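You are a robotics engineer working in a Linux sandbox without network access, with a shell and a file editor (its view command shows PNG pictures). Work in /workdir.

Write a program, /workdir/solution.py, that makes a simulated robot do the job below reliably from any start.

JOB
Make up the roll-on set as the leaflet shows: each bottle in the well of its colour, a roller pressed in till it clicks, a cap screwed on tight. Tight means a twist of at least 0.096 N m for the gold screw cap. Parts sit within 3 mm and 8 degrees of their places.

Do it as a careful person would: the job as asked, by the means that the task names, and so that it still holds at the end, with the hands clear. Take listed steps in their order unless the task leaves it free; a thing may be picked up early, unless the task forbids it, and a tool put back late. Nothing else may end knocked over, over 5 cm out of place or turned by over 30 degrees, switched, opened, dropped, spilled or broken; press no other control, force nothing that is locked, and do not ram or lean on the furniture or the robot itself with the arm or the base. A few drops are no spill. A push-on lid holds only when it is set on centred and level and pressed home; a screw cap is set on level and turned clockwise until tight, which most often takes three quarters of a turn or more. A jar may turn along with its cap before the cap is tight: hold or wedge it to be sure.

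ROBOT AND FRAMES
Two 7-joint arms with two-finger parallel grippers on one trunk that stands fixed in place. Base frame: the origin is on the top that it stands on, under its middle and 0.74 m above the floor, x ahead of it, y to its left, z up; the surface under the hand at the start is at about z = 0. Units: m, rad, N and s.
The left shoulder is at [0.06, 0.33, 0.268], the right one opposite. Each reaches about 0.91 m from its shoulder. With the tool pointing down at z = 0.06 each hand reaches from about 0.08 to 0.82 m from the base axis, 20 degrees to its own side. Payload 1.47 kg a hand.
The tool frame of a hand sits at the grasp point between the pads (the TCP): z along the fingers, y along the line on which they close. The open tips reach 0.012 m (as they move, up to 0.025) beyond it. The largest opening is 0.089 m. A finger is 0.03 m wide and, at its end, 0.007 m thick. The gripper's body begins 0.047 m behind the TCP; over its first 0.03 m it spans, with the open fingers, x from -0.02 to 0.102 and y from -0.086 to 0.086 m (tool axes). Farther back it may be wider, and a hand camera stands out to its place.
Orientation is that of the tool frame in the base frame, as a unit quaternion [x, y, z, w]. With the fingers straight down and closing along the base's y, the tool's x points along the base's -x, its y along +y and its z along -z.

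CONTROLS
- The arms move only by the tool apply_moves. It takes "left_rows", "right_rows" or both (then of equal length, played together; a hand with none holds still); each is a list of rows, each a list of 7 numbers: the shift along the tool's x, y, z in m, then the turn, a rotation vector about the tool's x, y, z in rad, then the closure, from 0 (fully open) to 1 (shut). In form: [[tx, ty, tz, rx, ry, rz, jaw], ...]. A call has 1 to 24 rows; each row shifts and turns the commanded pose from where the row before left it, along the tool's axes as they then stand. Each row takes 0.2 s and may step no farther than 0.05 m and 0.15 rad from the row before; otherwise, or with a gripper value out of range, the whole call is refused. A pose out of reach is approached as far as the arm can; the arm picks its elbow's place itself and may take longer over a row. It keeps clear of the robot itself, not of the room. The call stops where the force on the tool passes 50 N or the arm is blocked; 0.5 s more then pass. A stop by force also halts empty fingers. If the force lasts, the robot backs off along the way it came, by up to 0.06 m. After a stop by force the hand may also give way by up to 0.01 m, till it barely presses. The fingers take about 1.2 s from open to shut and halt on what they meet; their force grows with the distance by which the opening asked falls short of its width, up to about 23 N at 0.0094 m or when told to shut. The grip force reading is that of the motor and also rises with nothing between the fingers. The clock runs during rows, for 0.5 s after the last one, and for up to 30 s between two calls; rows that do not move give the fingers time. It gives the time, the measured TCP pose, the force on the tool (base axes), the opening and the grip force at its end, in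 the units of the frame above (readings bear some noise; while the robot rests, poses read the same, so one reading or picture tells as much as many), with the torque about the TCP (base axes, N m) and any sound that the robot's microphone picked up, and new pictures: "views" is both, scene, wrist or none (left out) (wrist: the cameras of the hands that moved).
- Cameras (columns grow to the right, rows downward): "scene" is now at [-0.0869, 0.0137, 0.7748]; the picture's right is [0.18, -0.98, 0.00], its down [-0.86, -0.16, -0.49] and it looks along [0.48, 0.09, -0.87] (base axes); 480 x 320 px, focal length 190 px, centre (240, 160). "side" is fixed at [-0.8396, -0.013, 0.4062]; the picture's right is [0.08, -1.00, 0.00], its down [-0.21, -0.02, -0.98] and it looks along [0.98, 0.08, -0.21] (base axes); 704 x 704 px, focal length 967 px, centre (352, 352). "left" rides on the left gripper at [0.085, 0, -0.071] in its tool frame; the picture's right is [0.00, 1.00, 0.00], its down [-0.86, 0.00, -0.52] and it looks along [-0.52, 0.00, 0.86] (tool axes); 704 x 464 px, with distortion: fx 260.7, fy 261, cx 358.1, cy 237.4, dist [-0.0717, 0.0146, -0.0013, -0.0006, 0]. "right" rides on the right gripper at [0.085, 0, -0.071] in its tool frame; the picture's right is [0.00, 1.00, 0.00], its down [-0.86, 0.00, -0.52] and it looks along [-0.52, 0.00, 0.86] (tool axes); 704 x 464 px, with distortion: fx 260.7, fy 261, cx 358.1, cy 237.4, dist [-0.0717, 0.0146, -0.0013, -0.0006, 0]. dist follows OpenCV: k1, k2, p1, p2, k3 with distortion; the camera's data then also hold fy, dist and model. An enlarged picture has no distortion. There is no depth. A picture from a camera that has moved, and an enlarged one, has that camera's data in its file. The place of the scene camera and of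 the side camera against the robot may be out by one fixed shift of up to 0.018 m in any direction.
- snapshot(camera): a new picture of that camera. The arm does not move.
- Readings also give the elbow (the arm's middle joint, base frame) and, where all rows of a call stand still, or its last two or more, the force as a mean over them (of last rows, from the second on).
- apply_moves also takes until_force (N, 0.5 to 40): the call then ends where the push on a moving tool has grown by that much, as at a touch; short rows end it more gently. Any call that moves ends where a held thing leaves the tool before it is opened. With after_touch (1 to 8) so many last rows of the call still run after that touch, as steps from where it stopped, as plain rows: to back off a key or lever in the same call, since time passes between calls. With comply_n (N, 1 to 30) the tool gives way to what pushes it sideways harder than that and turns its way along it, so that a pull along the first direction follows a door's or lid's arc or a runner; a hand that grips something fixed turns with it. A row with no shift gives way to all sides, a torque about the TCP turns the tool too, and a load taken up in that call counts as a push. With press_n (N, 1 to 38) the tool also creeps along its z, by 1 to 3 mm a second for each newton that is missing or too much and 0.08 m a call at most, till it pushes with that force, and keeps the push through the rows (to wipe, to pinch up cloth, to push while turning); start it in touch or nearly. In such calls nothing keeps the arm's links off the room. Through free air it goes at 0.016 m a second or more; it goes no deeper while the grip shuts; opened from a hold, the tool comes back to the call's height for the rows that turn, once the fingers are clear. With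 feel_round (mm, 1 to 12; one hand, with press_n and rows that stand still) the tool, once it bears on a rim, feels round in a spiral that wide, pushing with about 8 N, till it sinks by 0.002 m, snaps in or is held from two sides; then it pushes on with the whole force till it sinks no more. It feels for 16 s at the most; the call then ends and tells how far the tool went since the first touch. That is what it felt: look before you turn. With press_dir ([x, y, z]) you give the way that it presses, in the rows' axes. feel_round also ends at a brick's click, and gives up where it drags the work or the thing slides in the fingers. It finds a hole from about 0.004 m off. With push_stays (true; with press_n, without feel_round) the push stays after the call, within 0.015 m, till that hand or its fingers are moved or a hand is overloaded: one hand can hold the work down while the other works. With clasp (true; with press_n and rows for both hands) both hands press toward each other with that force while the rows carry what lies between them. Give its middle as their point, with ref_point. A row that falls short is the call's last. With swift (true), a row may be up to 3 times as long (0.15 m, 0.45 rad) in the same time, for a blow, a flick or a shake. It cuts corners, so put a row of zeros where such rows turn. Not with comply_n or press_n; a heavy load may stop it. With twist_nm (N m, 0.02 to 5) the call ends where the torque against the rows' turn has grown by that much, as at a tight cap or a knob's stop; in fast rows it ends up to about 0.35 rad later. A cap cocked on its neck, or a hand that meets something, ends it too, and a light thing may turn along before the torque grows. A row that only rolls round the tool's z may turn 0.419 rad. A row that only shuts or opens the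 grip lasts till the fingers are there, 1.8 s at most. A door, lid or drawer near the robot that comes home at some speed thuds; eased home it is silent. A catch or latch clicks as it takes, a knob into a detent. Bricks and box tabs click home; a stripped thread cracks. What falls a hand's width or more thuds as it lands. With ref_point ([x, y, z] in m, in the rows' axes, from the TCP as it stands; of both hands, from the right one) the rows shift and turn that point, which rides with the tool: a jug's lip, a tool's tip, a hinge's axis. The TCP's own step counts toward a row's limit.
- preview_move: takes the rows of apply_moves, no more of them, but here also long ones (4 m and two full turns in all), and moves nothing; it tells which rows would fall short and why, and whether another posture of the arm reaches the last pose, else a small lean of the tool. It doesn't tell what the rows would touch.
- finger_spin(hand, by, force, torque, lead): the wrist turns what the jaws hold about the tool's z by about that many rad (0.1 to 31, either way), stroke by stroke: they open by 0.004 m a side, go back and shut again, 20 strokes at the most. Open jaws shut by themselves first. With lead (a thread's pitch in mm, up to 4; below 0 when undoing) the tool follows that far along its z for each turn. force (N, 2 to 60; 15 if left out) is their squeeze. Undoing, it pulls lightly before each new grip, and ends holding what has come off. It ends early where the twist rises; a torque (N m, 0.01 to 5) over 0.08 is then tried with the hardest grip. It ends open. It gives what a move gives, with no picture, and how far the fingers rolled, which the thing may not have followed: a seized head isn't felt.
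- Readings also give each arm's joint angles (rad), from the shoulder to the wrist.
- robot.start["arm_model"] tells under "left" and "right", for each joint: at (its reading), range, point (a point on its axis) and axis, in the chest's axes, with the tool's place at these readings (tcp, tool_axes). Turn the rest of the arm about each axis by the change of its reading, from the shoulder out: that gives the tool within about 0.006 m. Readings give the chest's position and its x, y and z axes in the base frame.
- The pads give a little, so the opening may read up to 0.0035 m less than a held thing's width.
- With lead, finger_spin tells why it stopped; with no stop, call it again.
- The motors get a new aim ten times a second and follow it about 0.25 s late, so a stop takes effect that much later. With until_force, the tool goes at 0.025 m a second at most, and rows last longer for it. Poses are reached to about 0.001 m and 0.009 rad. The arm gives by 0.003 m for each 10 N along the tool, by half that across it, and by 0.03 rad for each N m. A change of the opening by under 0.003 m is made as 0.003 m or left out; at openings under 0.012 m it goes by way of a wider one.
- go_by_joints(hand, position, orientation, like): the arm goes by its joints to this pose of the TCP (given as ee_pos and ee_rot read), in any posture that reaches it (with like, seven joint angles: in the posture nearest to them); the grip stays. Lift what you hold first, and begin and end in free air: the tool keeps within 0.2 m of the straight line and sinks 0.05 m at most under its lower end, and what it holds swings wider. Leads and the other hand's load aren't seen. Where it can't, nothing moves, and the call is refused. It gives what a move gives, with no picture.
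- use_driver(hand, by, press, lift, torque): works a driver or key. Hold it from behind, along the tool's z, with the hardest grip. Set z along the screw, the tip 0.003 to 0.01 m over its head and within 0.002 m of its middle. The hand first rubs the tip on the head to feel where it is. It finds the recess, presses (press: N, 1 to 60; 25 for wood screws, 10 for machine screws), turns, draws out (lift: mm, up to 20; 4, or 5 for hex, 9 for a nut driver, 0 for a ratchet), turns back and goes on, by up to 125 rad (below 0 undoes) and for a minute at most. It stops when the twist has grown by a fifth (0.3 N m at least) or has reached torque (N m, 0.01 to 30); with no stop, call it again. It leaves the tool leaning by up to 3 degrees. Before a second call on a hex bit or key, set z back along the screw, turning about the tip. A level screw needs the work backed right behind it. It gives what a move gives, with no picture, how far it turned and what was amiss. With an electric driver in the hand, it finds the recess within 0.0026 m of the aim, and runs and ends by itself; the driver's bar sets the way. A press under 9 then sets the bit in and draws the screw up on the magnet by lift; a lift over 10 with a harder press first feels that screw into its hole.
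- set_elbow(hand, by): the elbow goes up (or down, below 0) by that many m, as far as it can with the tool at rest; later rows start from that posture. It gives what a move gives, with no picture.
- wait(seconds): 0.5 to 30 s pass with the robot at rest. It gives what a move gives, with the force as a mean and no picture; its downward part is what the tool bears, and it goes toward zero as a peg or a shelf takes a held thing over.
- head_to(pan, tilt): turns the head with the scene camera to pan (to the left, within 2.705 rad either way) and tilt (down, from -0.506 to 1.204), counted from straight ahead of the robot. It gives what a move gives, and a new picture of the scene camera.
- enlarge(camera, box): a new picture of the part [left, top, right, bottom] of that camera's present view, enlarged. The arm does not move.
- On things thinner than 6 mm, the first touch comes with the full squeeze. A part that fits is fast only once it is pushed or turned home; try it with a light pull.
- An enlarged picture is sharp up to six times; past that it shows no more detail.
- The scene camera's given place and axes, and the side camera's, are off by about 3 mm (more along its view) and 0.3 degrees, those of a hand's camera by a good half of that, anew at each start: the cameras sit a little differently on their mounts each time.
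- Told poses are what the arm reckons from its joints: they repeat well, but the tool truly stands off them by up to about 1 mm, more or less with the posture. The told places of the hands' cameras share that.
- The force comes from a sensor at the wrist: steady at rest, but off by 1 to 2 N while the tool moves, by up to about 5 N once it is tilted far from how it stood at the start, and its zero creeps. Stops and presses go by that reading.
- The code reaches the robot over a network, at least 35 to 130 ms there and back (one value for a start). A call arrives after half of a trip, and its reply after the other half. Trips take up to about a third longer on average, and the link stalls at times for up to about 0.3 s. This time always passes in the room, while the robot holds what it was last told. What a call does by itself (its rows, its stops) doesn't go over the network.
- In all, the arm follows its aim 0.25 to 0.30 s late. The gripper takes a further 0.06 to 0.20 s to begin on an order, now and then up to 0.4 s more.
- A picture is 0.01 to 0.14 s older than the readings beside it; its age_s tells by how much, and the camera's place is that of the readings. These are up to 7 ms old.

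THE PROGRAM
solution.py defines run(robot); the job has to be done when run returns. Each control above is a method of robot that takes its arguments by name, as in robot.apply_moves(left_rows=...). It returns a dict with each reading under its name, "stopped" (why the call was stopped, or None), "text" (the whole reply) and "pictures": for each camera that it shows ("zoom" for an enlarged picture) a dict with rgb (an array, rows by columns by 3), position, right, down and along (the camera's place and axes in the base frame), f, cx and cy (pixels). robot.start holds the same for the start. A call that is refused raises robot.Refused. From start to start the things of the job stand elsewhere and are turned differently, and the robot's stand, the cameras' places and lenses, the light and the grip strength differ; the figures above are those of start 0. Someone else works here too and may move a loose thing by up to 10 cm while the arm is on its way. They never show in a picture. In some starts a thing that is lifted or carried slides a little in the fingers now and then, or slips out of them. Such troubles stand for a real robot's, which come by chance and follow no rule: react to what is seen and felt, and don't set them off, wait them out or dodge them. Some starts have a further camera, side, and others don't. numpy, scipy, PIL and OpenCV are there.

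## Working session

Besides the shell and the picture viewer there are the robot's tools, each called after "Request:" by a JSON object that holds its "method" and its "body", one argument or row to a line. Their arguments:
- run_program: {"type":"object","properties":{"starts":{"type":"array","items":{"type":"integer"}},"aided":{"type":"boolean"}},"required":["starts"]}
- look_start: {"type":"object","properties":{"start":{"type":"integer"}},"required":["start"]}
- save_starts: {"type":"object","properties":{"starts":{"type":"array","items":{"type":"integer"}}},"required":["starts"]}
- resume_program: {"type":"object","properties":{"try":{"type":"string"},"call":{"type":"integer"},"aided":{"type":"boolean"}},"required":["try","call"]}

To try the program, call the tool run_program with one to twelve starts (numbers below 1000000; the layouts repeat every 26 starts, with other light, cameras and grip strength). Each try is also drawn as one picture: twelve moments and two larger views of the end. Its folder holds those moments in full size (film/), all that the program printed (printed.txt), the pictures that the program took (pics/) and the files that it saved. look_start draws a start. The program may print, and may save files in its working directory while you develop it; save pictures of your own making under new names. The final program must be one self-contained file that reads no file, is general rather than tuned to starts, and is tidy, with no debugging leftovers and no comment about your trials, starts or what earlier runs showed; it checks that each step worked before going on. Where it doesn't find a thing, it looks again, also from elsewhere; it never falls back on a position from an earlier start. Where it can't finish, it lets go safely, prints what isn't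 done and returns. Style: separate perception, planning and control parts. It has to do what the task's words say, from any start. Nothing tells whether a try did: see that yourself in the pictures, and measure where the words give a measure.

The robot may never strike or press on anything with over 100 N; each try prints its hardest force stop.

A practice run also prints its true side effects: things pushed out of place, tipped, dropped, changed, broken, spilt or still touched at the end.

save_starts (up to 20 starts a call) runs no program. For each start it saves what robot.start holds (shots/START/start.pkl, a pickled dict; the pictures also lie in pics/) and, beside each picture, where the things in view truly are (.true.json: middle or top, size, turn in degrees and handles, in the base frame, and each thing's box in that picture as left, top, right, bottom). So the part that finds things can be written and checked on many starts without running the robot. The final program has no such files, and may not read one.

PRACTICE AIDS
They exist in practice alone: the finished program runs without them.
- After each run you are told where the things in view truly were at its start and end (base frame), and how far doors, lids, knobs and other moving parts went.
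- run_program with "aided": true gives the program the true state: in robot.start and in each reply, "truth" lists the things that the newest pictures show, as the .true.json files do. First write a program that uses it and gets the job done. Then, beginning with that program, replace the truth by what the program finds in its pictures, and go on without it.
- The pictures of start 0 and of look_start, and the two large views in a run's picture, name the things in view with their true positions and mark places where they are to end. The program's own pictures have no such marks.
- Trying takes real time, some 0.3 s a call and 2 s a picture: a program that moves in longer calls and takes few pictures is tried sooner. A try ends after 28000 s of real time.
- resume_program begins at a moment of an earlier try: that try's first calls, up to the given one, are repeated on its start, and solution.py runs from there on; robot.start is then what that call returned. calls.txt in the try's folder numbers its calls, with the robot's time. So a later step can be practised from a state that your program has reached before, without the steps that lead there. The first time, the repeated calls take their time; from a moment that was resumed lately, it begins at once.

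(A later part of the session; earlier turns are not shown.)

```bash
cd /workdir; cat dev/src/10_geometry.py dev/src/20_models.py dev/src/36_scene.py
```

```text
"""Make up the roll-on set: bottles into their wells, rollers pressed in, caps screwed tight.

The file has five parts:
  GEOMETRY    poses, convex solids and the shapes of the things
  PERCEPTION  finding things in pictures by colour and outline
  PLANNING    arm kinematics, clearances, paths, grasps and hand-to-hand passes
  CONTROL     the robot's calls
  JOB         the leaflet's steps, each with its checks and its ways to recover

Lengths are in metres; poses are 4 x 4 matrices in the base frame.
"""
import contextlib
import functools
import itertools
from dataclasses import dataclass, field, replace

import cv2
import numpy as np
from scipy.spatial import ConvexHull
from scipy.spatial.transform import Rotation

# ======================================================================================
# GEOMETRY
# ======================================================================================

MM = 1e-3
DEG = np.pi / 180
X, Y, Z = np.eye(3)


def norm(v):
    return np.linalg.norm(v, axis=-1)


def unit(v):
    v = np.asarray(v, float)
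    return v / np.maximum(norm(v), 1e-12)[..., None]


def pose(position=(0, 0, 0), rotation=np.eye(3)):
    matrix = np.eye(4)
    matrix[:3, :3], matrix[:3, 3] = rotation, position
    return matrix


def turn(axis, angle):
    return Rotation.from_rotvec(np.multiply(axis, angle)).as_matrix()


def frame(z, toward_x):
    """The rotation with this z axis whose x axis points as near to `toward_x` as it can."""
    z = unit(z)
    x = unit(toward_x - z * np.dot(toward_x, z))
    return np.column_stack([x, np.cross(z, x), z])


def heading(angle):
    return np.array([np.cos(angle), np.sin(angle), 0.0])


def inverse(matrix):
    return pose(-matrix[:3, :3].T @ matrix[:3, 3], matrix[:3, :3].T)


def to_world(matrix, points):
    return np.asarray(points) @ matrix[:3, :3].T + matrix[:3, 3]


def to_local(matrix, points):
    return (np.asarray(points) - matrix[:3, 3]) @ matrix[:3, :3]


def shifted(matrix, offset):
    return pose(matrix[:3, 3] + offset, matrix[:3, :3])


def angle_between(a, b):
    return np.arccos(np.clip(np.dot(unit(a), unit(b)), -1, 1))


def rotation_between(a, b):
    """The rotation vector, in the axes of pose `a`, that turns it like pose `b`."""
    return Rotation.from_matrix(a[:3, :3].T @ b[:3, :3]).as_rotvec()


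def between(a, b, share):
    position = a[:3, 3] + share * (b[:3, 3] - a[:3, 3])
    return pose(position, a[:3, :3] @ turn(rotation_between(a, b), share))


class Solid:
    """A rigid shape: a union of convex pieces, each given by its corner points."""

    def __init__(self, *pieces):
        hulls = [ConvexHull(piece) for piece in pieces]
        self.pieces = [hull.points[hull.vertices] for hull in hulls]
        self.planes = [np.unique(hull.equations.round(6), axis=0) for hull in hulls]
        self.corners = np.vstack(self.pieces)
        self.low, self.high = self.corners.min(0), self.corners.max(0)

    def distance(self, points):
        """Signed distance of points from the solid; far out, that from its bounding box."""
        beyond = np.maximum(self.low - points, points - self.high)
        distance = norm(np.maximum(beyond, 0)) + np.minimum(beyond.max(-1), 0)
        near = distance < 0.4 * (self.high - self.low).max()
        if near.any() and (len(self.planes) > 1 or len(self.planes[0]) > 6):
            by_piece = [(points[near] @ p[:, :3].T + p[:, 3]).max(-1) for p in self.planes]
            distance[near] = np.maximum(distance[near], np.min(by_piece, axis=0))
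        return distance


@dataclass(eq=False)
class Body:
    """A solid at a pose."""
    name: str
    solid: Solid
    pose: np.ndarray

    @property
    def centre(self):
        return self.pose[:3, 3]

    @property
    def axis(self):
        return self.pose[:3, 2]

    def distance(self, points):
        return self.solid.distance(to_local(self.pose, points))


def block(x, y, z):
    """Corners of a box that spans these ranges, given in mm."""
    return np.array(list(itertools.product(x, y, z)), float) * MM


def lathe(*profile, sides=32):
    """Corners of a body turned about z from (radius, height) pairs, given in mm."""
    angles = np.arange(sides) * 2 * np.pi / sides
    return np.array([(r * np.cos(a), r * np.sin(a), z) for r, z in profile for a in angles]) * MM


def square(*profile):
    """Corners of a square body from (half width, height) pairs, given in mm."""
    return np.vstack([block((-h, h), (-h, h), (z,)) for h, z in profile])


# --- The parts. Each has its origin at its middle and its z axis toward its top. ---

BOTTLE = Solid(square((14.1, -33), (14.1, 18.2), (11.8, 21.3)), lathe((9.2, 21), (9.2, 32.5), (8.7, 33)))
ROLLER_SHELL = Solid(lathe((4.6, -12), (5.65, -10.3), (5.65, -3)), lathe((9, -3), (9, -1.4)),
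                     lathe((7.1, -1.4), (7.1, 7), (6, 8.1)))
ROLLER = Solid(*ROLLER_SHELL.pieces, lathe(*[(5 * np.cos(a), 7 + 5 * np.sin(a)) for a in np.linspace(0.2, 1.5, 5)]))
FLANGE_UNDERSIDE = -3 * MM
CAP = Solid(lathe((12.5, -16), (13, -15.5), (13, 15.2), (12.2, 16)))


@dataclass(frozen=True, eq=False)
class Kind:
    """A kind of part.

    `shell` is the portion that shows its colour, and `rests` are the tilts at which it can lie or stand.
    The hand that fits it holds it from the top down to the height `upper`; a hand that passes it on
    holds it from the bottom up to `lower`. `widths` are those of its upper, lower and widest portion.
    """
    name: str
    solid: Solid
    shell: Solid
    rests: tuple
    round: bool
    upper: float
    lower: float
    widths: tuple

    @property
    def length(self):
        return 2 * self.solid.high[2]


BOTTLES = Kind("bottle", BOTTLE, BOTTLE, (0, 90 * DEG), False, 2 * MM, -3 * MM, (0.028, 0.028, 0.028))
ROLLERS = Kind("roller", ROLLER, ROLLER_SHELL, (0, 100.5 * DEG, 180 * DEG), True, -1 * MM, -4.3 * MM, (0.014, 0.011, 0.018))
CAPS = Kind("cap", CAP, CAP, (0, 90 * DEG, 180 * DEG), True, -1 * MM, -4.5 * MM, (0.026, 0.026, 0.026))
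OIL_COLOURS = ("red", "green", "blue", "purple")
KIND_OF_COLOUR = {**dict.fromkeys(OIL_COLOURS, BOTTLES), "pale": ROLLERS, "gold": CAPS}


class Part(Body):
    """A part of the set. Its colour tells its kind; `flat` says that it rests on a level surface."""

    def __init__(self, colour, at, flat=False):
        self.colour, self.kind, self.flat = colour, KIND_OF_COLOUR[colour], flat
        super().__init__(f"{colour} {self.kind.name}", self.kind.solid, at)


# --- The board, in its own frame: origin on the table, x along the wells, y to the front. ---

BOARD_TOP = 0.009
RACK_TOP = 0.021
STAND_TOP = 0.039
WELL_PITCH = 0.064
WELL_FLOOR = 0.019
ROLLER_HOME = 0.036
CAP_LOOSE = 0.044
CAP_HOME = 0.038
THREAD_PITCH = 0.003
WELL_OFFSETS = WELL_PITCH * np.array([-1.5, -0.5, 0.5, 1.5])
WELL_FRAME = Solid(square((22.75, -0.05), (22.75, 0.05)))
FURNITURE = {
    "table": Solid(block((-600, 605), (-400, 445), (-100, 0))),
    "board": Solid(block((-360, 360), (-75, 75), (-20, 9))),
    "stand": Solid(block((-135, 135), (-38, 38), (0, 39))),
    "near rack": Solid(block((-270, -170), (23, 57), (0, 21))),
    "far rack": Solid(block((170, 270), (23, 57), (0, 21))),
    "back wall": Solid(block((-2000, 2000), (-600, -345), (-100, 2000))),
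    "shelf": Solid(block((-1000, 600), (-400, -110), (730, 1200))),
    "shelf brackets": Solid(block((-1000, 600), (-400, -290), (650, 1200))),
    "headroom": Solid(block((-2000, 2000), (-2000, 2000), (760, 1200))),
    "chair": Solid(block((-1100, -620), (-400, -280), (-700, 230))),
    "end wall": Solid(block((602, 800), (-2000, 2000), (-100, 2000))),
}

# --- The leaflet on its easel: origin at the middle of its foot, y to the front. ---

LEAFLET_FOOT = Solid(np.vstack([block((-210, 210), (0,), (0, 2)), block((-210, 210), (-57,), (100,))]))
LEAFLET = Solid(np.vstack([block((-210, 210), (0, -193), (0, 2)), block((-210, 210), (-152,), (265,))]))
UNSEEN = Solid(block((150, 1500), (-1500, 1500), (-100, 268)))

# --- The robot's own fixed parts; the mast turns with the head. ---

MAST = Solid(lathe((50, 0), (50, 47), (43, 90), sides=12), block((-100, 70), (-31, 31), (88, 118)),
             np.vstack([block((-19, 19), (-19, 19), (110,)), block((-145, -100), (-22, 22), (760,))]))
ARM_FOOT = Solid(lathe((65, 0), (65, 10), sides=12), lathe((50, 0), (50, 160), (62, 230), (62, 330), sides=12))

# --- The gripper, in the tool frame. ---

FULL_OPENING = 0.0888
FINGER_HALF_WIDTH = 0.015
CAMERA_MOUNT = pose((0.085, 0, -0.071), frame([-0.5177, 0, 0.8556], Y))


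def tip_reach(opening):
    """How far the fingertips stand beyond the TCP: the fingers swing on links."""
    return np.sqrt(0.0535 ** 2 - ((opening - 0.0179) / 2) ** 2) - 0.028


def finger_plate(inner, outer, half_width, end):
    """Corners of a finger's plate with its rounded end, in mm from the pad's face and from the tip."""
    arc = [(half_width - 3.4 * (1 - np.cos(a)), end - 3.4 * (1 - np.sin(a))) for a in np.linspace(0, np.pi / 2, 5)]
    return np.array([(side * x, y, z) for x, z in arc + [(half_width, -36)] for side in (-1, 1) for y in (inner, outer)]) * MM


def fingers(opening):
    """The two fingers at this opening: pad, plate and backing bar of each."""
    one = [finger_plate(0.3, 2.5, 14.55, -1.6), finger_plate(2.5, 7.55, 15, 0), block((-7, 7), (7.55, 14.5), (-45, -9.2))]
    return Solid(*[(piece + (0, opening / 2, tip_reach(opening))) * (1, side, 1) for side in (-1, 1) for piece in one])


class Scene:
    """What is known of the table: the furniture, the loose parts and how many parts are fitted in each well."""

    def __init__(self, arms, head_pan):
        self.mast = Body("mast", MAST, pose(rotation=turn(Z, head_pan)))
        self.robot_bodies = [self.mast] + [arm.foot for arm in arms]
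        self.board, self.wells = None, {}
        self.leaflet = Body("unseen things", UNSEEN, np.eye(4))
        self.loose = []
        self.stacks = dict.fromkeys(OIL_COLOURS, 0)

    def furniture(self):
        if self.board is None:
            return [self.leaflet, *self.robot_bodies]
        return [Body(name, solid, self.board) for name, solid in FURNITURE.items()] + [self.leaflet, *self.robot_bodies]

    def fitted(self):
        return [Part(colour, self.well(oil) @ pose(height * Z)) for oil, count in self.stacks.items()
                for colour, height in ((oil, 0), ("pale", ROLLER_HOME), ("gold", CAP_HOME))[:count]]

    def bodies(self, but=None):
        return self.furniture() + self.fitted() + [part for part in self.loose if part is not but]

    def known(self):
        """The bodies that stay put and whose colours could be taken for those of a loose part."""
        frames = [Body("well frame", well_frame(offset), shifted(self.board, STAND_TOP * Z)) for offset in self.wells.values()]
        return frames + [self.leaflet, *self.robot_bodies, *self.fitted()]

    def well(self, colour):
        """The pose of a bottle that stands in the well of a colour."""
        return self.board @ pose((self.wells[colour], 0, WELL_FLOOR + BOTTLES.length / 2))
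```

```bash
cd /workdir; ls runs/037_start33/pics | grep png | tr '\n' ' ' | cut -c1-1500; cat dev/src/30_view.py dev/src/34_parts.py dev/src/32_find.py
```

```text
000_left.png 000_right.png 000_scene.png 000_side.png 002_left.png 004_left.png 005_zoom.png 006_left.png 009_right.png 010_zoom.png 011_right.png 013_left.png 014_zoom.png 015_zoom.png 016_zoom.png 017_zoom.png 018_zoom.png 019_zoom.png 021_right.png 022_zoom.png 023_zoom.png 024_zoom.png 025_zoom.png 026_zoom.png 028_zoom.png 029_zoom.png 031_left.png 032_zoom.png 033_zoom.png 034_zoom.png 036_zoom.png 037_zoom.png 038_zoom.png 039_zoom.png 040_zoom.png 041_zoom.png 043_right.png 045_zoom.png 046_zoom.png 047_zoom.png 048_zoom.png 049_zoom.png 050_zoom.png 051_zoom.png 052_zoom.png 053_zoom.png 054_zoom.png 055_zoom.png 056_zoom.png 057_zoom.png 058_zoom.png 062_zoom.png 070_zoom.png 071_zoom.png 084_scene.png 088_zoom.png 098_zoom.png 100_zoom.png 114_zoom.png 115_zoom.png 128_zoom.png 141_zoom.png 143_zoom.png 162_left.png 164_right.png 166_left.png 167_zoom.png 168_zoom.png 169_zoom.png 170_zoom.png 171_zoom.png 172_zoom.png 173_zoom.png 175_right.png 176_zoom.png 178_zoom.png 179_zoom.png 180_zoom.png 182_left.png 183_zoom.png 184_zoom.png 185_zoom.png 186_zoom.png 187_zoom.png 188_zoom.png 189_zoom.png 191_right.png 192_zoom.png 193_zoom.png 194_zoom.png 195_zoom.png 197_zoom.png 198_zoom.png 199_zoom.png 200_zoom.png 201_zoom.png 202_zoom.png 203_zoom.png 204_zoom.png 205_zoom.png 208_zoom.png 223_zoom.png 225_zoom.png 237_zoom.png 238_zoom.png 249_zoom.png 262_left.png 264_right.png 266_left.png 267_zoom.png 268_zoom.png 269_zoom.png 270_zoom.png 272_right.png 273_zo
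# ======================================================================================
# PERCEPTION
# ======================================================================================

# A pixel has a colour where all of its margins are positive. After white balance, warm is
# log(red / green), yellow is log(green / blue), and light is log(green / the picture's usual green).
COLOUR_MARGINS = {
    "red": lambda warm, yellow, light: (warm - 0.58, 0.55 * warm - yellow + 0.05, yellow + 0.25, light + warm + 0.6),
    "green": lambda warm, yellow, light: (-warm - 0.22, yellow - 0.05, light + 1.4),
    "blue": lambda warm, yellow, light: (-yellow - 0.3, -warm + 0.02, light - yellow + 0.9),
    "purple": lambda warm, yellow, light: (-yellow - 0.25, warm - 0.1, light - yellow + 0.9),
    "gold": lambda warm, yellow, light: (yellow - 1.3 * warm - 0.2, warm + 0.12, light + 0.2 + yellow),
    "pale": lambda warm, yellow, light: (0.105 - warm, warm + 0.12, 0.19 - np.abs(yellow), light + 0.2),
    "black": lambda warm, yellow, light: (-0.35 - light - 1.5 * warm,),
}
# Shaded and slanted faces take on the wood's hue. They count where they join a patch of the plain colour.
FAINT_MARGINS = {
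    "red": lambda warm, yellow, light: (warm - 0.45 * yellow - 0.27, warm - 0.25, yellow + 0.25),
    "green": lambda warm, yellow, light: (0.4 * yellow - 0.08 - warm, 0.03 - warm, yellow - 0.03),
    "blue": lambda warm, yellow, light: (-yellow - 0.06, 0.25 - warm),
    "purple": lambda warm, yellow, light: (warm - yellow - 0.2, 0.05 - yellow, 0.1 - yellow - 0.4 * warm, warm),
    "pale": lambda warm, yellow, light: (0.35 - warm - yellow, 0.09 - warm + 0.4 * yellow, yellow + 0.1, light + 0.55),
}


@dataclass
class Camera:
    """What is known of a hand's camera: the colour of white in it, and how far it sits off its told place."""
    white: np.ndarray = field(default_factory=lambda: np.array([189.0, 170.0, 148.0]))
    offset: np.ndarray = field(default_factory=lambda: np.zeros(3))


class View:
    """A picture without lens distortion, with the place it was taken from and the bodies that screen it."""

    def __init__(self, picture, camera):
        self.f, self.middle = picture["f"], np.array([picture["cx"], picture["cy"]]) - 0.5
        self.rgb = np.ascontiguousarray(picture["rgb"])
        if picture.get("dist") is not None:
            told, plain = (np.array([[self.f, 0, self.middle[0]], [0, fy, self.middle[1]], [0, 0, 1]])
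                           for fy in (picture["fy"], self.f))
            self.rgb = cv2.undistort(self.rgb, told, np.array(picture["dist"], float), None, plain)
        axes = Rotation.from_matrix(np.column_stack([picture["right"], picture["down"], picture["along"]]))
        self.tool = pose(picture["position"], axes.as_matrix()) @ inverse(CAMERA_MOUNT)
        self.pose = self.tool @ shifted(CAMERA_MOUNT, camera.offset)
        self.white, self.size = camera.white, np.array(self.rgb.shape[1::-1])
        self.masks, self.screens = {}, []

    @property
    def eye(self):
        return self.pose[:3, 3]

    def project(self, points):
        local = to_local(self.pose, points)
        return self.middle + self.f * local[..., :2] / np.maximum(local[..., 2:], 0.01)

    def pixel_size(self, point):
        return max(to_local(self.pose, point)[2], 0.01) / self.f

    def on_level(self, pixels, height):
        """Where the rays through these pixels meet a level plane."""
        rays = (np.asarray(pixels, float) - self.middle) / self.f @ self.pose[:3, :2].T + self.pose[:3, 2]
        return self.eye + rays * (height - self.eye[2]) / np.minimum(rays[..., 2:], -1e-3)

    def shows(self, pixels, border=0):
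        return ((pixels >= border) & (pixels <= self.size - 1 - border)).all(-1)

    def unscreened(self, points):
        rays = points + np.linspace(0, 0.08, 30)[:, None, None] * unit(self.eye - points)
        clear = np.ones(len(points), bool)
        for screen in self.screens:
            clear &= screen.distance(rays).min(0) > -0.2 * MM
        return clear

    def logs(self):
        """The logarithms of the smoothed, white-balanced picture."""
        smooth = cv2.GaussianBlur(self.rgb.astype(np.float32), (0, 0), 1.0 if self.f > 400 else 0.6)
        return np.log(smooth / self.white.astype(np.float32) + 0.012)

    def mask(self, colour):
        """The patches of a colour, with their holes filled."""
        if colour not in self.masks:
            red, green, blue = cv2.split(self.logs())
            wood = (red - green)[::4, ::4] > 0.12
            usual = np.median(green[::4, ::4][wood]) if wood.mean() > 0.05 else -0.8
            hues = red - green, green - blue, green - usual
            mask = (np.min(COLOUR_MARGINS[colour](*hues), axis=0) > 0).astype(np.uint8)
            if colour in FAINT_MARGINS and self.f > 400:
                _, labels = cv2.connectedComponents(mask | (np.min(FAINT_MARGINS[colour](*hues), axis=0) > 0))
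                plain = np.bincount(labels.ravel(), mask.ravel()) > 0.3 * np.bincount(labels.ravel())
                mask |= plain[labels]
            if self.f > 400:
                mask = cv2.morphologyEx(cv2.medianBlur(mask, 3), cv2.MORPH_CLOSE, np.ones((3, 3)))
            patches = cv2.findContours(mask, cv2.RETR_EXTERNAL, cv2.CHAIN_APPROX_SIMPLE)[0]
            filled = [patch for patch in patches if colour != "pale" or cv2.contourArea(patch) < 0.1 * mask.size]
            self.masks[colour] = cv2.drawContours(mask, filled, -1, 255, cv2.FILLED) | mask * 255
        return self.masks[colour]

    def covered(self, bodies, margin=0):
        """The pixels that these bodies cover, widened by a margin in pixels."""
        mask = np.zeros(self.rgb.shape[:2], np.uint8)
        for body in bodies:
            for piece in body.solid.pieces:
                points = to_world(body.pose, piece)
                if to_local(self.pose, points)[:, 2].max() > 0.01:
                    cv2.fillConvexPoly(mask, cv2.convexHull(self.project(points).round().astype(np.int32)), 1)
        return cv2.dilate(mask, np.ones((2 * margin + 1,) * 2)) > 0


def sample(image, pixels):
    return cv2.remap(image, pixels.astype(np.float32), None, cv2.INTER_LINEAR, borderMode=cv2.BORDER_REPLICATE)


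def outline(view, solid, at, count=70):
    """Points on a solid's outline in a view, with their pixels and outward normals."""
    polygons = []
    for piece in solid.pieces:
        points = to_world(at, piece)
        pixels = view.project(points)
        ring = cv2.convexHull(pixels.astype(np.float32), returnPoints=False)[:, 0]
        ring = np.append(ring, ring[0])
        edges = np.diff(pixels[ring], axis=0)
        lengths = np.maximum(norm(edges), 1e-9)
        polygons.append((points[ring], pixels[ring[:-1]], edges[:, ::-1] * (1, -1) / lengths[:, None], lengths))
    spacing = max(polygon[3].sum() for polygon in polygons) / count
    found = []
    for i, (corners, _, normals, lengths) in enumerate(polygons):
        ends = np.cumsum(lengths)
        along = np.arange(spacing / 2, ends[-1], spacing)
        edge = np.searchsorted(ends, along)
        points = corners[edge + 1] + ((ends[edge] - along) / lengths[edge])[:, None] * (corners[edge] - corners[edge + 1])
        pixels, outside = view.project(points), np.ones(len(points), bool)
        for _, starts, others, _ in polygons[:i] + polygons[i + 1:]:
            outside &= (pixels @ others.T - (starts * others).sum(1)).max(1) > 0.1 * spacing
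        found.append((points[outside], pixels[outside], normals[edge[outside]]))
    return [np.vstack(column) for column in zip(*found)]


def nearest_edges(mask, pixels, normals, reach):
    """Along each normal, how far out the mask ends, and how cleanly; `reach` is in pixels."""
    steps, width = 10, 3
    spacing = max(reach / steps, 0.8)
    offsets = (np.arange(-steps - width, steps + width) + 0.5) * spacing
    profiles = sample(mask, pixels[:, None] + offsets[:, None] * normals[:, None]) / 255
    sums = np.hstack([np.zeros((len(pixels), 1)), np.cumsum(profiles, axis=1)])
    inside, outside = sums[:, width:-width] - sums[:, :-2 * width], sums[:, 2 * width:] - sums[:, width:-width]
    places = np.arange(-steps, steps + 1)
    best = np.argmax((inside - outside) * np.exp(-0.5 * (places / steps) ** 2), axis=1)
    inside, outside = (side[np.arange(len(pixels)), best] for side in (inside, outside))
    return (places[best] + inside + outside - width) * spacing, np.maximum(inside - outside, 0) / width


@dataclass
class Fit:
    """A fitted pose, and in each view the share of its visible outline that lies on edges of the mask."""
    pose: np.ndarray
    shares: list

    @property
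    def share(self):
        return float(np.mean(self.shares))


def fit(sightings, guess, spread, reaches, axes=np.eye(3)):
    """Move a pose until outlines match the masks.

    Each sighting is (view, colour, solid). `spread` is how far the pose may be from the guess, as
    three shifts and three turns along `axes`; `reaches` is how far each round looks for edges.
    Each view may be off sideways as a whole, the more the farther away it is, and its mask may be a
    little too wide or too narrow.
    """
    at, slips, slack = guess, np.zeros((len(sightings), 3)), []
    for view, _, _ in sightings:
        sideways = 0.15 * MM + 0.003 * abs(norm(view.eye - guess[:3, 3]) - 0.12)
        slack += [sideways, sideways, view.pixel_size(guess[:3, 3])]
    stiffness = np.r_[spread, slack] ** -2.0
    for reach in reaches:
        strain = np.r_[(at[:3, 3] - guess[:3, 3]) @ axes, guess[:3, :3] @ rotation_between(guess, at) @ axes, slips.ravel()]
        matrix, pull, shares = np.diag(stiffness), -stiffness * strain, []
        for i, (view, colour, solid) in enumerate(sightings):
            size = view.pixel_size(at[:3, 3])
            points, pixels, normals = outline(view, solid, at)
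            pixels = pixels + (slips[i, :2] + slips[i, 2] * normals) / size
            misses, clarity = nearest_edges(view.mask(colour), pixels, normals, reach / size)
            misses = misses * size
            tolerance = max(0.35 * reach, 0.8 * size)
            seen = view.shows(pixels, 2) & view.unscreened(points)
            weights = seen * clarity ** 2 / (1 + (misses / tolerance) ** 2) ** 2
            matches = seen * (clarity > 0.5) * np.exp(-0.5 * (misses / (1.5 * tolerance)) ** 2)
            shares.append(matches.sum() / max(seen.sum(), (0.3 if view.screens else 0.8) * len(seen)))
            across = np.column_stack([normals, -(normals * (pixels - view.middle)).sum(1) / view.f]) @ view.pose[:3, :3].T
            slopes = np.zeros((len(points), len(stiffness)))
            slopes[:, :6] = np.hstack([across @ axes, np.cross(points - at[:3, 3], across) @ axes])
            slopes[:, 6 + 3 * i:9 + 3 * i] = np.column_stack([normals, np.ones(len(normals))])
            weights = weights * 12 / len(points) / (0.1 * reach + 0.3 * size) ** 2
            matrix += slopes.T * weights @ slopes
            pull += slopes.T * weights @ misses
        step = np.linalg.solve(matrix, pull)
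        at = pose(at[:3, 3] + axes @ step[:3], turn(axes @ step[3:6], 1) @ at[:3, :3])
        slips += step[6:].reshape(-1, 3)
    return Fit(at, shares)


def spread(shift, turning):
    """How far a pose may move: three shifts in mm and three turns in degrees."""
    return np.r_[np.broadcast_to(shift, 3) * MM, np.broadcast_to(turning, 3) * DEG]


ROUGH = np.array([12, 10, 7, 5, 3]) * MM
FINE = np.array([5, 3, 2, 1.5, 1.2, 1.2]) * MM


def patches(view, colour, hidden=None):
    """The pixels of each patch of a colour."""
    mask = view.mask(colour) if hidden is None else view.mask(colour) * ~hidden
    _, labels, stats, _ = cv2.connectedComponentsWithStats(mask)
    return [np.argwhere(labels == label)[:, ::-1] for label in np.flatnonzero(stats[1:, cv2.CC_STAT_AREA] > 20) + 1]


def facing_area(view, point, pixels):
    """The area, square to the line of sight at a point, that so many pixels cover."""
    local = to_local(view.pose, point)
    return pixels * (local[2] / view.f) ** 2 * local[2] / norm(local)


GOOD_SHARE = 0.6


def spots(view, colour, board, known):
    """The pixel of each patch on the table that could be a part of this colour and is none of the known bodies."""
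    kind, found = KIND_OF_COLOUR[colour], []
    marble = [Body("stand", FURNITURE["stand"], board)] if kind is ROLLERS else []
    hidden = view.covered(known + marble, margin=2)
    if kind is not BOTTLES:
        hidden |= cv2.dilate(np.max([view.mask(oil) for oil in OIL_COLOURS], axis=0), np.ones((5, 5))) > 0
    for patch in patches(view, colour, hidden):
        middle = patch.mean(0)
        point = view.on_level(middle, 0.02)
        size = facing_area(view, point, len(patch)) / (kind.widths[2] * kind.length)
        if FURNITURE["table"].distance(to_local(board, point[None]))[0] > 0.021 or not 0.25 < size < 4:
            continue
        if kind is BOTTLES or size < 1.6:
            found.append(middle)
        else:
            along = (patch - middle) @ np.linalg.eigh(np.cov(patch.T))[1][:, 1]
            found += [patch[side * along > 0].mean(0) for side in (-1, 1)]
    return found


def resting_height(kind, rotation):
    return -(kind.solid.corners @ rotation[2]).min()


def resting_rotations(kind):
    """Ways in which a part can stand or lie, spaced closely enough for a fit to reach those between."""
    for tilt in kind.rests:
        if abs(np.sin(tilt)) > 0.1:
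            yaws = np.arange(0, 180 if kind is CAPS else 360, 45)
        else:
            yaws = (0,) if kind.round else (0, 30, 60)
        yield from (turn(Z, yaw * DEG) @ turn(Y, tilt) for yaw in yaws)


def loose_spread(kind, shift, turning):
    """The spread of a pose along the part's own axes; a round part need not turn about its axis."""
    return spread(shift, (turning, turning, 0.01 if kind.round else turning))


def look_alikes(kind, at):
    """Poses whose outline may pass for that of the given one."""
    level = frame(at[:3, 2], X + 0.1 * Z if abs(at[2, 2]) > 0.9 else Z)[:, 1]
    yield from (pose(at[:3, 3], turn(level, angle * DEG) @ at[:3, :3]) for angle in (-25, 25))
    if kind is BOTTLES:
        yield at @ pose(rotation=turn(Z, 45 * DEG))
        yield at @ pose((0, 0, -0.011), turn(X, np.pi))
    if kind is ROLLERS:
        yield at @ pose((0, 0, -0.004), turn(X, np.pi))


def improved(kind, sightings, found):
    """The best fit among a given one and those that start from its look-alikes."""
    for _ in range(3):
        others = [fit(sightings, at, loose_spread(kind, 8, 20), np.r_[ROUGH[2:4], FINE], at[:3, :3])
                  for at in look_alikes(kind, found.pose)]
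        best = max(others, key=lambda other: other.share)
        if best.share < found.share + 0.015:
            break
        found = best
    return found


def identify(colour, view, pixel, views, board):
    """The part that makes a patch at a pixel of one view, fitted in the views that show its place; or None."""
    kind, place = KIND_OF_COLOUR[colour], view.on_level(pixel, 0.02)
    views = [other for other in views if other.shows(other.project(place), 0.02 / other.pixel_size(place))]
    sightings = [(other, colour, kind.shell) for other in views]
    if not sightings:
        return None
    fits, levels = [], [BOARD_TOP / 2]
    if FURNITURE["stand"].distance(to_local(board, view.on_level([pixel], STAND_TOP + 0.01)))[0] < 0.015:
        levels += [WELL_FLOOR, STAND_TOP]
    for level, rotation in itertools.product(levels, resting_rotations(kind)):
        guess = pose(view.on_level(pixel, resting_height(kind, rotation) + level), rotation)
        fits.append(fit(sightings, guess, spread((20, 20, 6), (15, 15, 40)), ROUGH))
    fits = [fit(sightings, rough.pose, loose_spread(kind, 6, 20), FINE, rough.pose[:3, :3])
            for rough in sorted(fits, key=lambda rough: -rough.share)[:4]]
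    best = max(fits, key=lambda found: found.share)
    best = improved(kind, sightings, best) if best.share > 0.35 else best
    if best.share < GOOD_SHARE and max(best.shares) < GOOD_SHARE + 0.15:
        return None
    return right_way_round(at_rest(Part(colour, best.pose), sightings, best.share, board), views)


def at_rest(part, sightings, share, board):
    """The part laid flat on the surface under it, if the views agree with that; else as it is."""
    kind, tilt = part.kind, angle_between(part.axis, Z)
    rest = min(kind.rests, key=lambda rest: abs(rest - tilt))
    standing = abs(np.sin(rest)) < 0.1
    axis = np.cos(rest) * Z + np.sin(rest) * unit(part.axis * (1, 1, 0))
    rotation = frame(axis, part.pose[:3, 0] if standing else Z)
    under = to_local(board, part.centre * (1, 1, 0))[None]
    level = max(solid.high[2] for name, solid in FURNITURE.items() if name == "table" or solid.distance(under)[0] < 1e-6)
    height = level + resting_height(kind, rotation)
    racked = kind is ROLLERS and rest == 0 and level == RACK_TOP
    if racked:
        height = level - FLANGE_UNDERSIDE
    if abs(rest - tilt) > (15 if standing else 7) * DEG or abs(height - part.centre[2]) > 6 * MM:
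        return part
    found = fit(sightings, pose((*part.centre[:2], height), rotation), flat_spread(3), FINE)
    return Part(part.colour, found.pose, flat=True) if racked or found.share > share - (0.12 if standing else 0.05) else part


def flat_spread(shift):
    return spread((shift, shift, 0.3), (0.3, 0.3, 10))


def right_way_round(part, views, doubt=0.0):
    """Caps and standing rollers have much the same outline from both ends: turn them as their ends show."""
    evidence = mouth_evidence if part.kind is CAPS else ball_evidence if part.kind is ROLLERS else None
    if evidence and sum(evidence(view, part.pose) for view in views) < -doubt:
        return Part(part.colour, part.pose @ pose(rotation=turn(X, np.pi)), part.flat)
    return part


def end_rings(view, at, height, radii):
    """Pixels of rings on the end of a part that faces the camera, and how squarely its top faces it."""
    toward = unit(to_local(at, view.eye))[2]
    rings = [[r * heading(a) + np.sign(toward) * height * Z for a in np.arange(40) * 9 * DEG] for r in radii]
    return view.project(to_world(at, rings)), toward


def ball_evidence(view, roller):
    """How much a view speaks for a standing roller's glinting ball being where its pose has it (below 0: against)."""
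    pixels, toward = end_rings(view, roller, 11 * MM, np.array([0.8, 1.8, 2.8]) * MM)
    if abs(roller[2, 2]) < 0.9 or not view.shows(pixels).all() or (sample(view.mask("pale"), pixels) > 0).mean() < 0.7:
        return 0.0
    contrast = np.ptp(np.percentile(sample(view.logs(), pixels).mean(-1), (20, 80)))
    return toward * abs(toward) * np.clip(np.log(contrast / 0.15 + 1e-3), -1, 1)


def mouth_evidence(view, cap):
    """How much a view speaks for the cap's open end being where its pose has it (below 0: against)."""
    pixels, toward = end_rings(view, cap, CAP.high[2], (8 * MM, 11 * MM))
    if not view.shows(pixels).all() or (sample(view.mask("gold"), pixels[1:]) > 0).mean() < 0.7:
        return 0.0
    inner, rim = sample(view.logs(), pixels)
    contrast = np.percentile(norm(inner - rim), 60)
    return -toward * abs(toward) * np.clip(np.log(contrast / 0.45 + 1e-3), -1, 1)


def refit(part, view):
    """The part as a close view shows it, or None if it is not where it was."""
    freedom = flat_spread(3) if part.flat else spread((2.5, 2.5, 2), 4)
    found = fit([(view, part.colour, part.kind.shell)], part.pose, freedom, FINE)
    if found.share < GOOD_SHARE or norm(found.pose[:3, 3] - part.centre) > 5 * MM:
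        return None
    return Part(part.colour, found.pose, part.flat)


def fit_held(part, tool, views, freedom):
    """A part that a tool holds, as far as the views show it. It may have swung or slid down between the pads."""
    sightings = [(view, part.colour, part.kind.shell) for view in views]
    down = tool[:3, 1] * tool[2, 1] - Z
    best, most = part, 0.45
    for slide in np.array([0, 4, 8]) * MM:
        found = fit(sightings, shifted(part.pose, slide * down), freedom, np.r_[ROUGH[2:], FINE], tool[:3, :3])
        if min(found.shares) > most:
            best, most = Part(part.colour, found.pose), min(found.shares) + 0.06
    return best


def find_parts(colours, stations, board, known):
    """The parts of these colours; each station is a wide view and the enlarged views taken with it."""
    parts = []
    for colour, (wide, _), _ in itertools.product(colours, stations, range(2)):
        for pixel in spots(wide, colour, board, known + parts):
            place = wide.on_level(pixel, 0.02)
            views = [min(zooms, key=lambda zoom: norm(zoom.project(place) - zoom.size / 2)) for _, zooms in stations if zooms]
            part = identify(colour, wide, pixel, views, board)
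            if part and all(other.distance(part.centre[None])[0] > 0.003 for other in known + parts if isinstance(other, Part)):
                parts.append(part)
    return parts


def well_frame(offset):
    return Solid(WELL_FRAME.corners + (offset, 0, 0))


def find_stand(view):
    """The board's pose and each colour's offset along it, from the row of four coloured well frames."""
    spots = []
    for colour in OIL_COLOURS:
        found = [(view.on_level(patch.mean(0), STAND_TOP), len(patch)) for patch in patches(view, colour)]
        sized = [(facing_area(view, point, area), point) for point, area in found]
        sized = sorted((pair for pair in sized if 0.0006 < pair[0] < 0.003), key=lambda pair: -pair[0])
        spots.append([point for _, point in sized[:5]])
    best, least = None, 0.006
    for row in itertools.product(*spots):
        row = np.array(row)
        middle = row.mean(0)
        along = np.linalg.svd(row - middle)[2][0]
        along = along if np.cross(Z, along) @ middle < 0 else -along
        offsets = WELL_OFFSETS[np.argsort(np.argsort(row @ along))]
        miss = norm(middle + np.outer(offsets, along) - row).max()
        if miss < least:
            best, least = (pose(middle * (1, 1, 0), frame(Z, along)), dict(zip(OIL_COLOURS, offsets))), miss
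    return best


def refine_stand(views, board, wells, close=False):
    """The board's pose from its well frames; a close view also tells how its height and level stand to the arm."""
    sightings = [(view, colour, well_frame(offset)) for view in views for colour, offset in wells.items()]
    freedom = spread((10, 10, 1.5), (0.25, 0.25, 5)) if close else spread((30, 30, 0.01), (0.01, 0.01, 10))
    found = fit(sightings, shifted(board, STAND_TOP * Z), freedom, np.r_[ROUGH, FINE[:5 if close else 2]])
    return Fit(found.pose @ pose(-STAND_TOP * Z), found.shares)


def white_of(view, board):
    """The colour of the stand's white marble in a view."""
    rim = [(u, v, STAND_TOP) for u in np.linspace(-0.13, 0.13, 60) for v in (-0.033, -0.029, 0.029, 0.033)]
    pixels = view.project(to_world(board, rim))
    colours = sample(view.rgb, pixels[view.shows(pixels)][None])[0].astype(float)
    return np.median(colours[colours.sum(1) >= np.median(colours.sum(1))], axis=0)


def find_leaflet(views, board):
    """The leaflet, from where its pale sheet ends against the wood behind the board."""
    foot = np.array([(x, 0, 0) for x in np.linspace(-0.2, 0.2, 21)])
    sides = np.array([(x, -0.57 * z, z) for x in (-0.21, 0.21) for z in np.linspace(0.01, 0.08, 6)])
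    inward = np.vstack([np.tile((0, -0.004, 0.007), (len(foot), 1)), -0.008 * np.sign(sides[:, :1]) * X])
    edge = np.vstack([foot, sides])
    grid = np.array(list(itertools.product(np.arange(-0.2, 0.2, 0.008), np.arange(-0.3, -0.07, 0.006), [0])))
    best, most = None, 0
    for yaw in np.arange(-20, 21, 2) * DEG:
        scores = np.zeros(len(grid))
        for view, side in itertools.product(views, (1, -1)):
            pixels = view.project(to_world(board, grid[:, None] + (edge + side * inward) @ turn(Z, yaw).T))
            scores += side * (sample(view.mask("pale"), pixels) * view.shows(pixels)).mean(1)
        if scores.max() > most:
            best, most = board @ pose(grid[scores.argmax()], turn(Z, yaw)), scores.max()
    if best is None:
        return None
    found = fit([(view, "pale", LEAFLET_FOOT) for view in views], best, spread((30, 30, 0.01), (0.01, 0.01, 10)), np.r_[ROUGH, FINE[:2]])
    return Body("leaflet", LEAFLET, found.pose) if max(found.shares) > 0.15 else None


def camera_offset(view, opening):
    """How far the camera sits from its told place, judged by where it shows the fingertips."""
    found = fit([(view, "black", fingers(opening))], view.tool, spread(10, 0.01), np.r_[ROUGH[2:], FINE], view.tool[:3, :3])
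    return -to_local(view.tool, found.pose[:3, 3]), found.share
```

View /workdir/runs/037_start33/pics/117_zoom.png

```text
The path /workdir/runs/037_start33/pics/117_zoom.png does not exist. Please provide a valid path.
```

```bash
cd /workdir; cat dev/mont.py | head -20; python3 - <<'E'
from PIL import Image
ims=[Image.open(f'runs/037_start33/pics/{n}_zoom.png') for n in (100,114,115,128)]
w,h=ims[0].size
M=Image.new('RGB',(w*2,h*2))
for i,im in enumerate(ims): M.paste(im.resize((w,h)),((i%2)*w,(i//2)*h))
M.save('/tmp/m.png'); print(w,h)
E
grep -n -E "enlarge" runs/037_start33/calls.txt | sed -n 40,60p | cut -c1-150
```

```text
import sys,cv2,numpy as np
def mont(files,out,cols=2,scale=1.0):
    ims=[cv2.imread(f) if isinstance(f,str) else f for f in files]
    ims=[cv2.resize(i,None,fx=scale,fy=scale,interpolation=cv2.INTER_AREA if scale<1 else cv2.INTER_CUBIC) for i in ims]
    h=max(i.shape[0] for i in ims);w=max(i.shape[1] for i in ims)
    rows=(len(ims)+cols-1)//cols
    M=np.zeros((rows*h,cols*w,3),np.uint8)
    for k,i in enumerate(ims):
        M[k//cols*h:k//cols*h+i.shape[0],k%cols*w:k%cols*w+i.shape[1]]=i
    cv2.imwrite(out,M)
if __name__=='__main__':
    mont(sys.argv[4:],sys.argv[1],int(sys.argv[2]),float(sys.argv[3]))
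704 461
63:63 41.3 s enlarge
64:64 41.5 s enlarge
76:76 77.2 s enlarge
84:84 99.0 s enlarge
86:86 100.3 s enlarge
96:96 118.7 s enlarge
97:97 118.9 s enlarge
107:107 140.2 s enlarge
117:117 171.1 s enlarge
119:119 172.4 s enlarge
141:141 200.1 s enlarge
142:142 200.2 s enlarge
143:143 200.4 s enlarge
144:144 200.5 s enlarge
145:145 200.6 s enlarge
146:146 200.8 s enlarge
147:147 200.9 s enlarge
150:150 202.2 s enlarge
151:151 202.3 s enlarge
152:152 202.4 s enlarge
153:153 202.6 s enlarge
```

View /tmp/m.png

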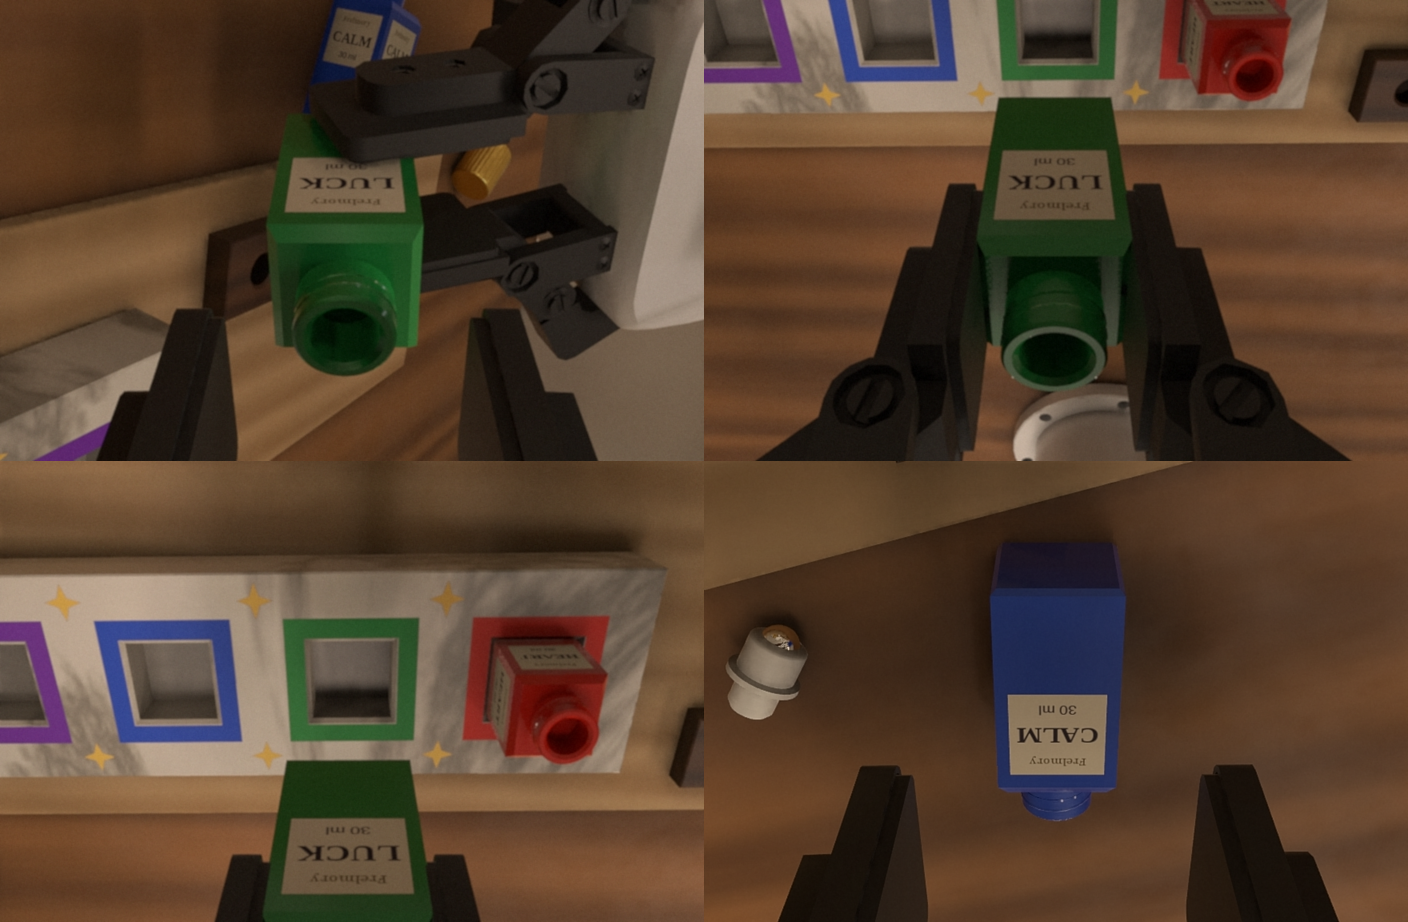

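```bash
cd /workdir; python3 dev/mont.py /tmp/m.png 2 1.0 runs/037_start33/pics/141_zoom.png runs/037_start33/pics/143_zoom.png; grep -E "^(107|108|109|110|111) " runs/037_start33/trace.txt | cut -c1-300; grep -E "^(21[3-9]|22[0-1]) " runs/037_start33/trace.txt | cut -c1-300; grep -E "^#(21[3-9]|22[0-1]) " runs/037_start33/events.txt | cut -c1-200; cat runs/037_start33/printed.txt | head
```

```text
108 141.4 apply_moves left {'left_rows': [-0.0004, -0.0004, 0.03, 0.0001, 0.0018, 0.0023, 2, 0.55]} -> [0.4438, 0.3829, 0.081] [-0.33, -0.01, 0.194, 2.531, 0.002, 0.623, -1.185] [0.1, 0.1, 0.2] 0.0412 
109 144.1 apply_moves left {'left_rows': [-0.0, 0.0, 0.05, 0.0, 0.0, 0.0, 3, 0.55], 'until_force': 4} -> [0.444, 0.3829, 0.0311] [-0.325, 0.138, 0.18, 2.55, -0.058, 0.459, -1.141] [0.1, 0.1, 0.1] 0.0412 
110 145.5 apply_moves left {'left_rows': [0.0, 0.0, 0.0, 0.0, 0.0, 0.0, 1, 1.0]} -> [0.444, 0.3829, 0.0311] [-0.33, 0.136, 0.183, 2.555, -0.04, 0.45, -1.159] [0.0, -0.2, 0.0] 0.0279 
111 147.6 apply_moves left {'left_rows': [-0.0, 0.0, -0.08, 0.0, 0.0, 0.0, 7, 1.0]} -> [0.4431, 0.383, 0.1107] [-0.326, -0.089, 0.187, 2.512, 0.035, 0.714, -1.215] [0.2, 0.3, -0.4] 0.0279 
213 288.6 go_by_joints right {'position': [0.433, 0.078, 0.116], 'like': [0.912, 0.401, -0.092, 1.852, 0.048, 0.891, -2.182]} -> [0.4329, 0.0781, 0.1154] [0.888, 0.4, -0.065, 1.852, 0.031, 0.892, -2.171] [0.0, 0.6, 0.2] 0.0412 
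215 289.9 apply_moves right {'right_rows': [0.001, 0.0004, 0.03, -0.0003, 0.0011, 0.0014, 2, 0.55]} -> [0.4327, 0.0792, 0.0856] [0.881, 0.447, -0.054, 1.876, 0.031, 0.819, -2.169] [0.1, 0.6, 0.2] 0.0412 
216 292.5 apply_moves right {'right_rows': [-0.0, 0.0, 0.05, 0.0, 0.0, 0.0, 2, 0.55], 'until_force': 4} -> [0.4325, 0.0792, 0.0358] [0.869, 0.539, -0.038, 1.895, 0.031, 0.707, -2.169] [-0.1, 0.3, 0.4] 0.0412 
217 294.0 apply_moves right {'right_rows': [0.0, 0.0, 0.0, 0.0, 0.0, 0.0, 1, 1.0]} -> [0.4325, 0.0792, 0.0359] [0.869, 0.539, -0.04, 1.895, 0.031, 0.707, -2.169] [0.1, 0.4, 0.4] 0.0279 
218 296.0 apply_moves right {'right_rows': [-0.0, -0.0, -0.08, 0.0, 0.0, 0.0, 7, 1.0]} -> [0.432, 0.0788, 0.1161] [0.855, 0.396, -0.026, 1.855, 0.014, 0.888, -2.157] [0.4, 0.5, -0.3] 0.0283 
219 296.5 apply_moves left {'left_rows': [0.0, 0.0, 0.0, 0.0, 0.0, 0.0, 1, 0.57]} -> [0.3557, 0.2779, 0.3299] [-0.354, -0.674, 0.37, 2.29, 0.227, 1.489, 2.887] [0.0, -0.1, 0.2] 0.0372 stopped in row 1 (right hand): the held thing left the tool; the commanded pose is now the measured one
220 299.4 go_by_joints right {'position': [0.258, 0.178, 0.229], 'like': [2.161, -0.067, -1.06, 2.357, -1.212, 0.086, -1.934]} -> [0.257, 0.179, 0.2298] [2.077, -0.059, -0.976, 2.358, -1.204, 0.079, -1.941] [-1.5, 0.9, -0.1] 0.0 
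#217 t294 r609   taken 0.0279
#219 t296 r614   apply_moves: stopped in row 1 (right hand): the held thing left the tool; the commanded pose is now the measured one 
#220 t299 r618 SETBACK the purple bottle left the right hand ['attempt', 'seat_bottle', 'set_in', 'fetch', 'pass_on', 'meet', 'bring', 'travel', '<genexpr>', 'go', 'settle']
#123 Setback: the right hand did not get the blue bottle
#220 Setback: the purple bottle left the right hand
The set is made up.
refusals 18
real 1984 s
```

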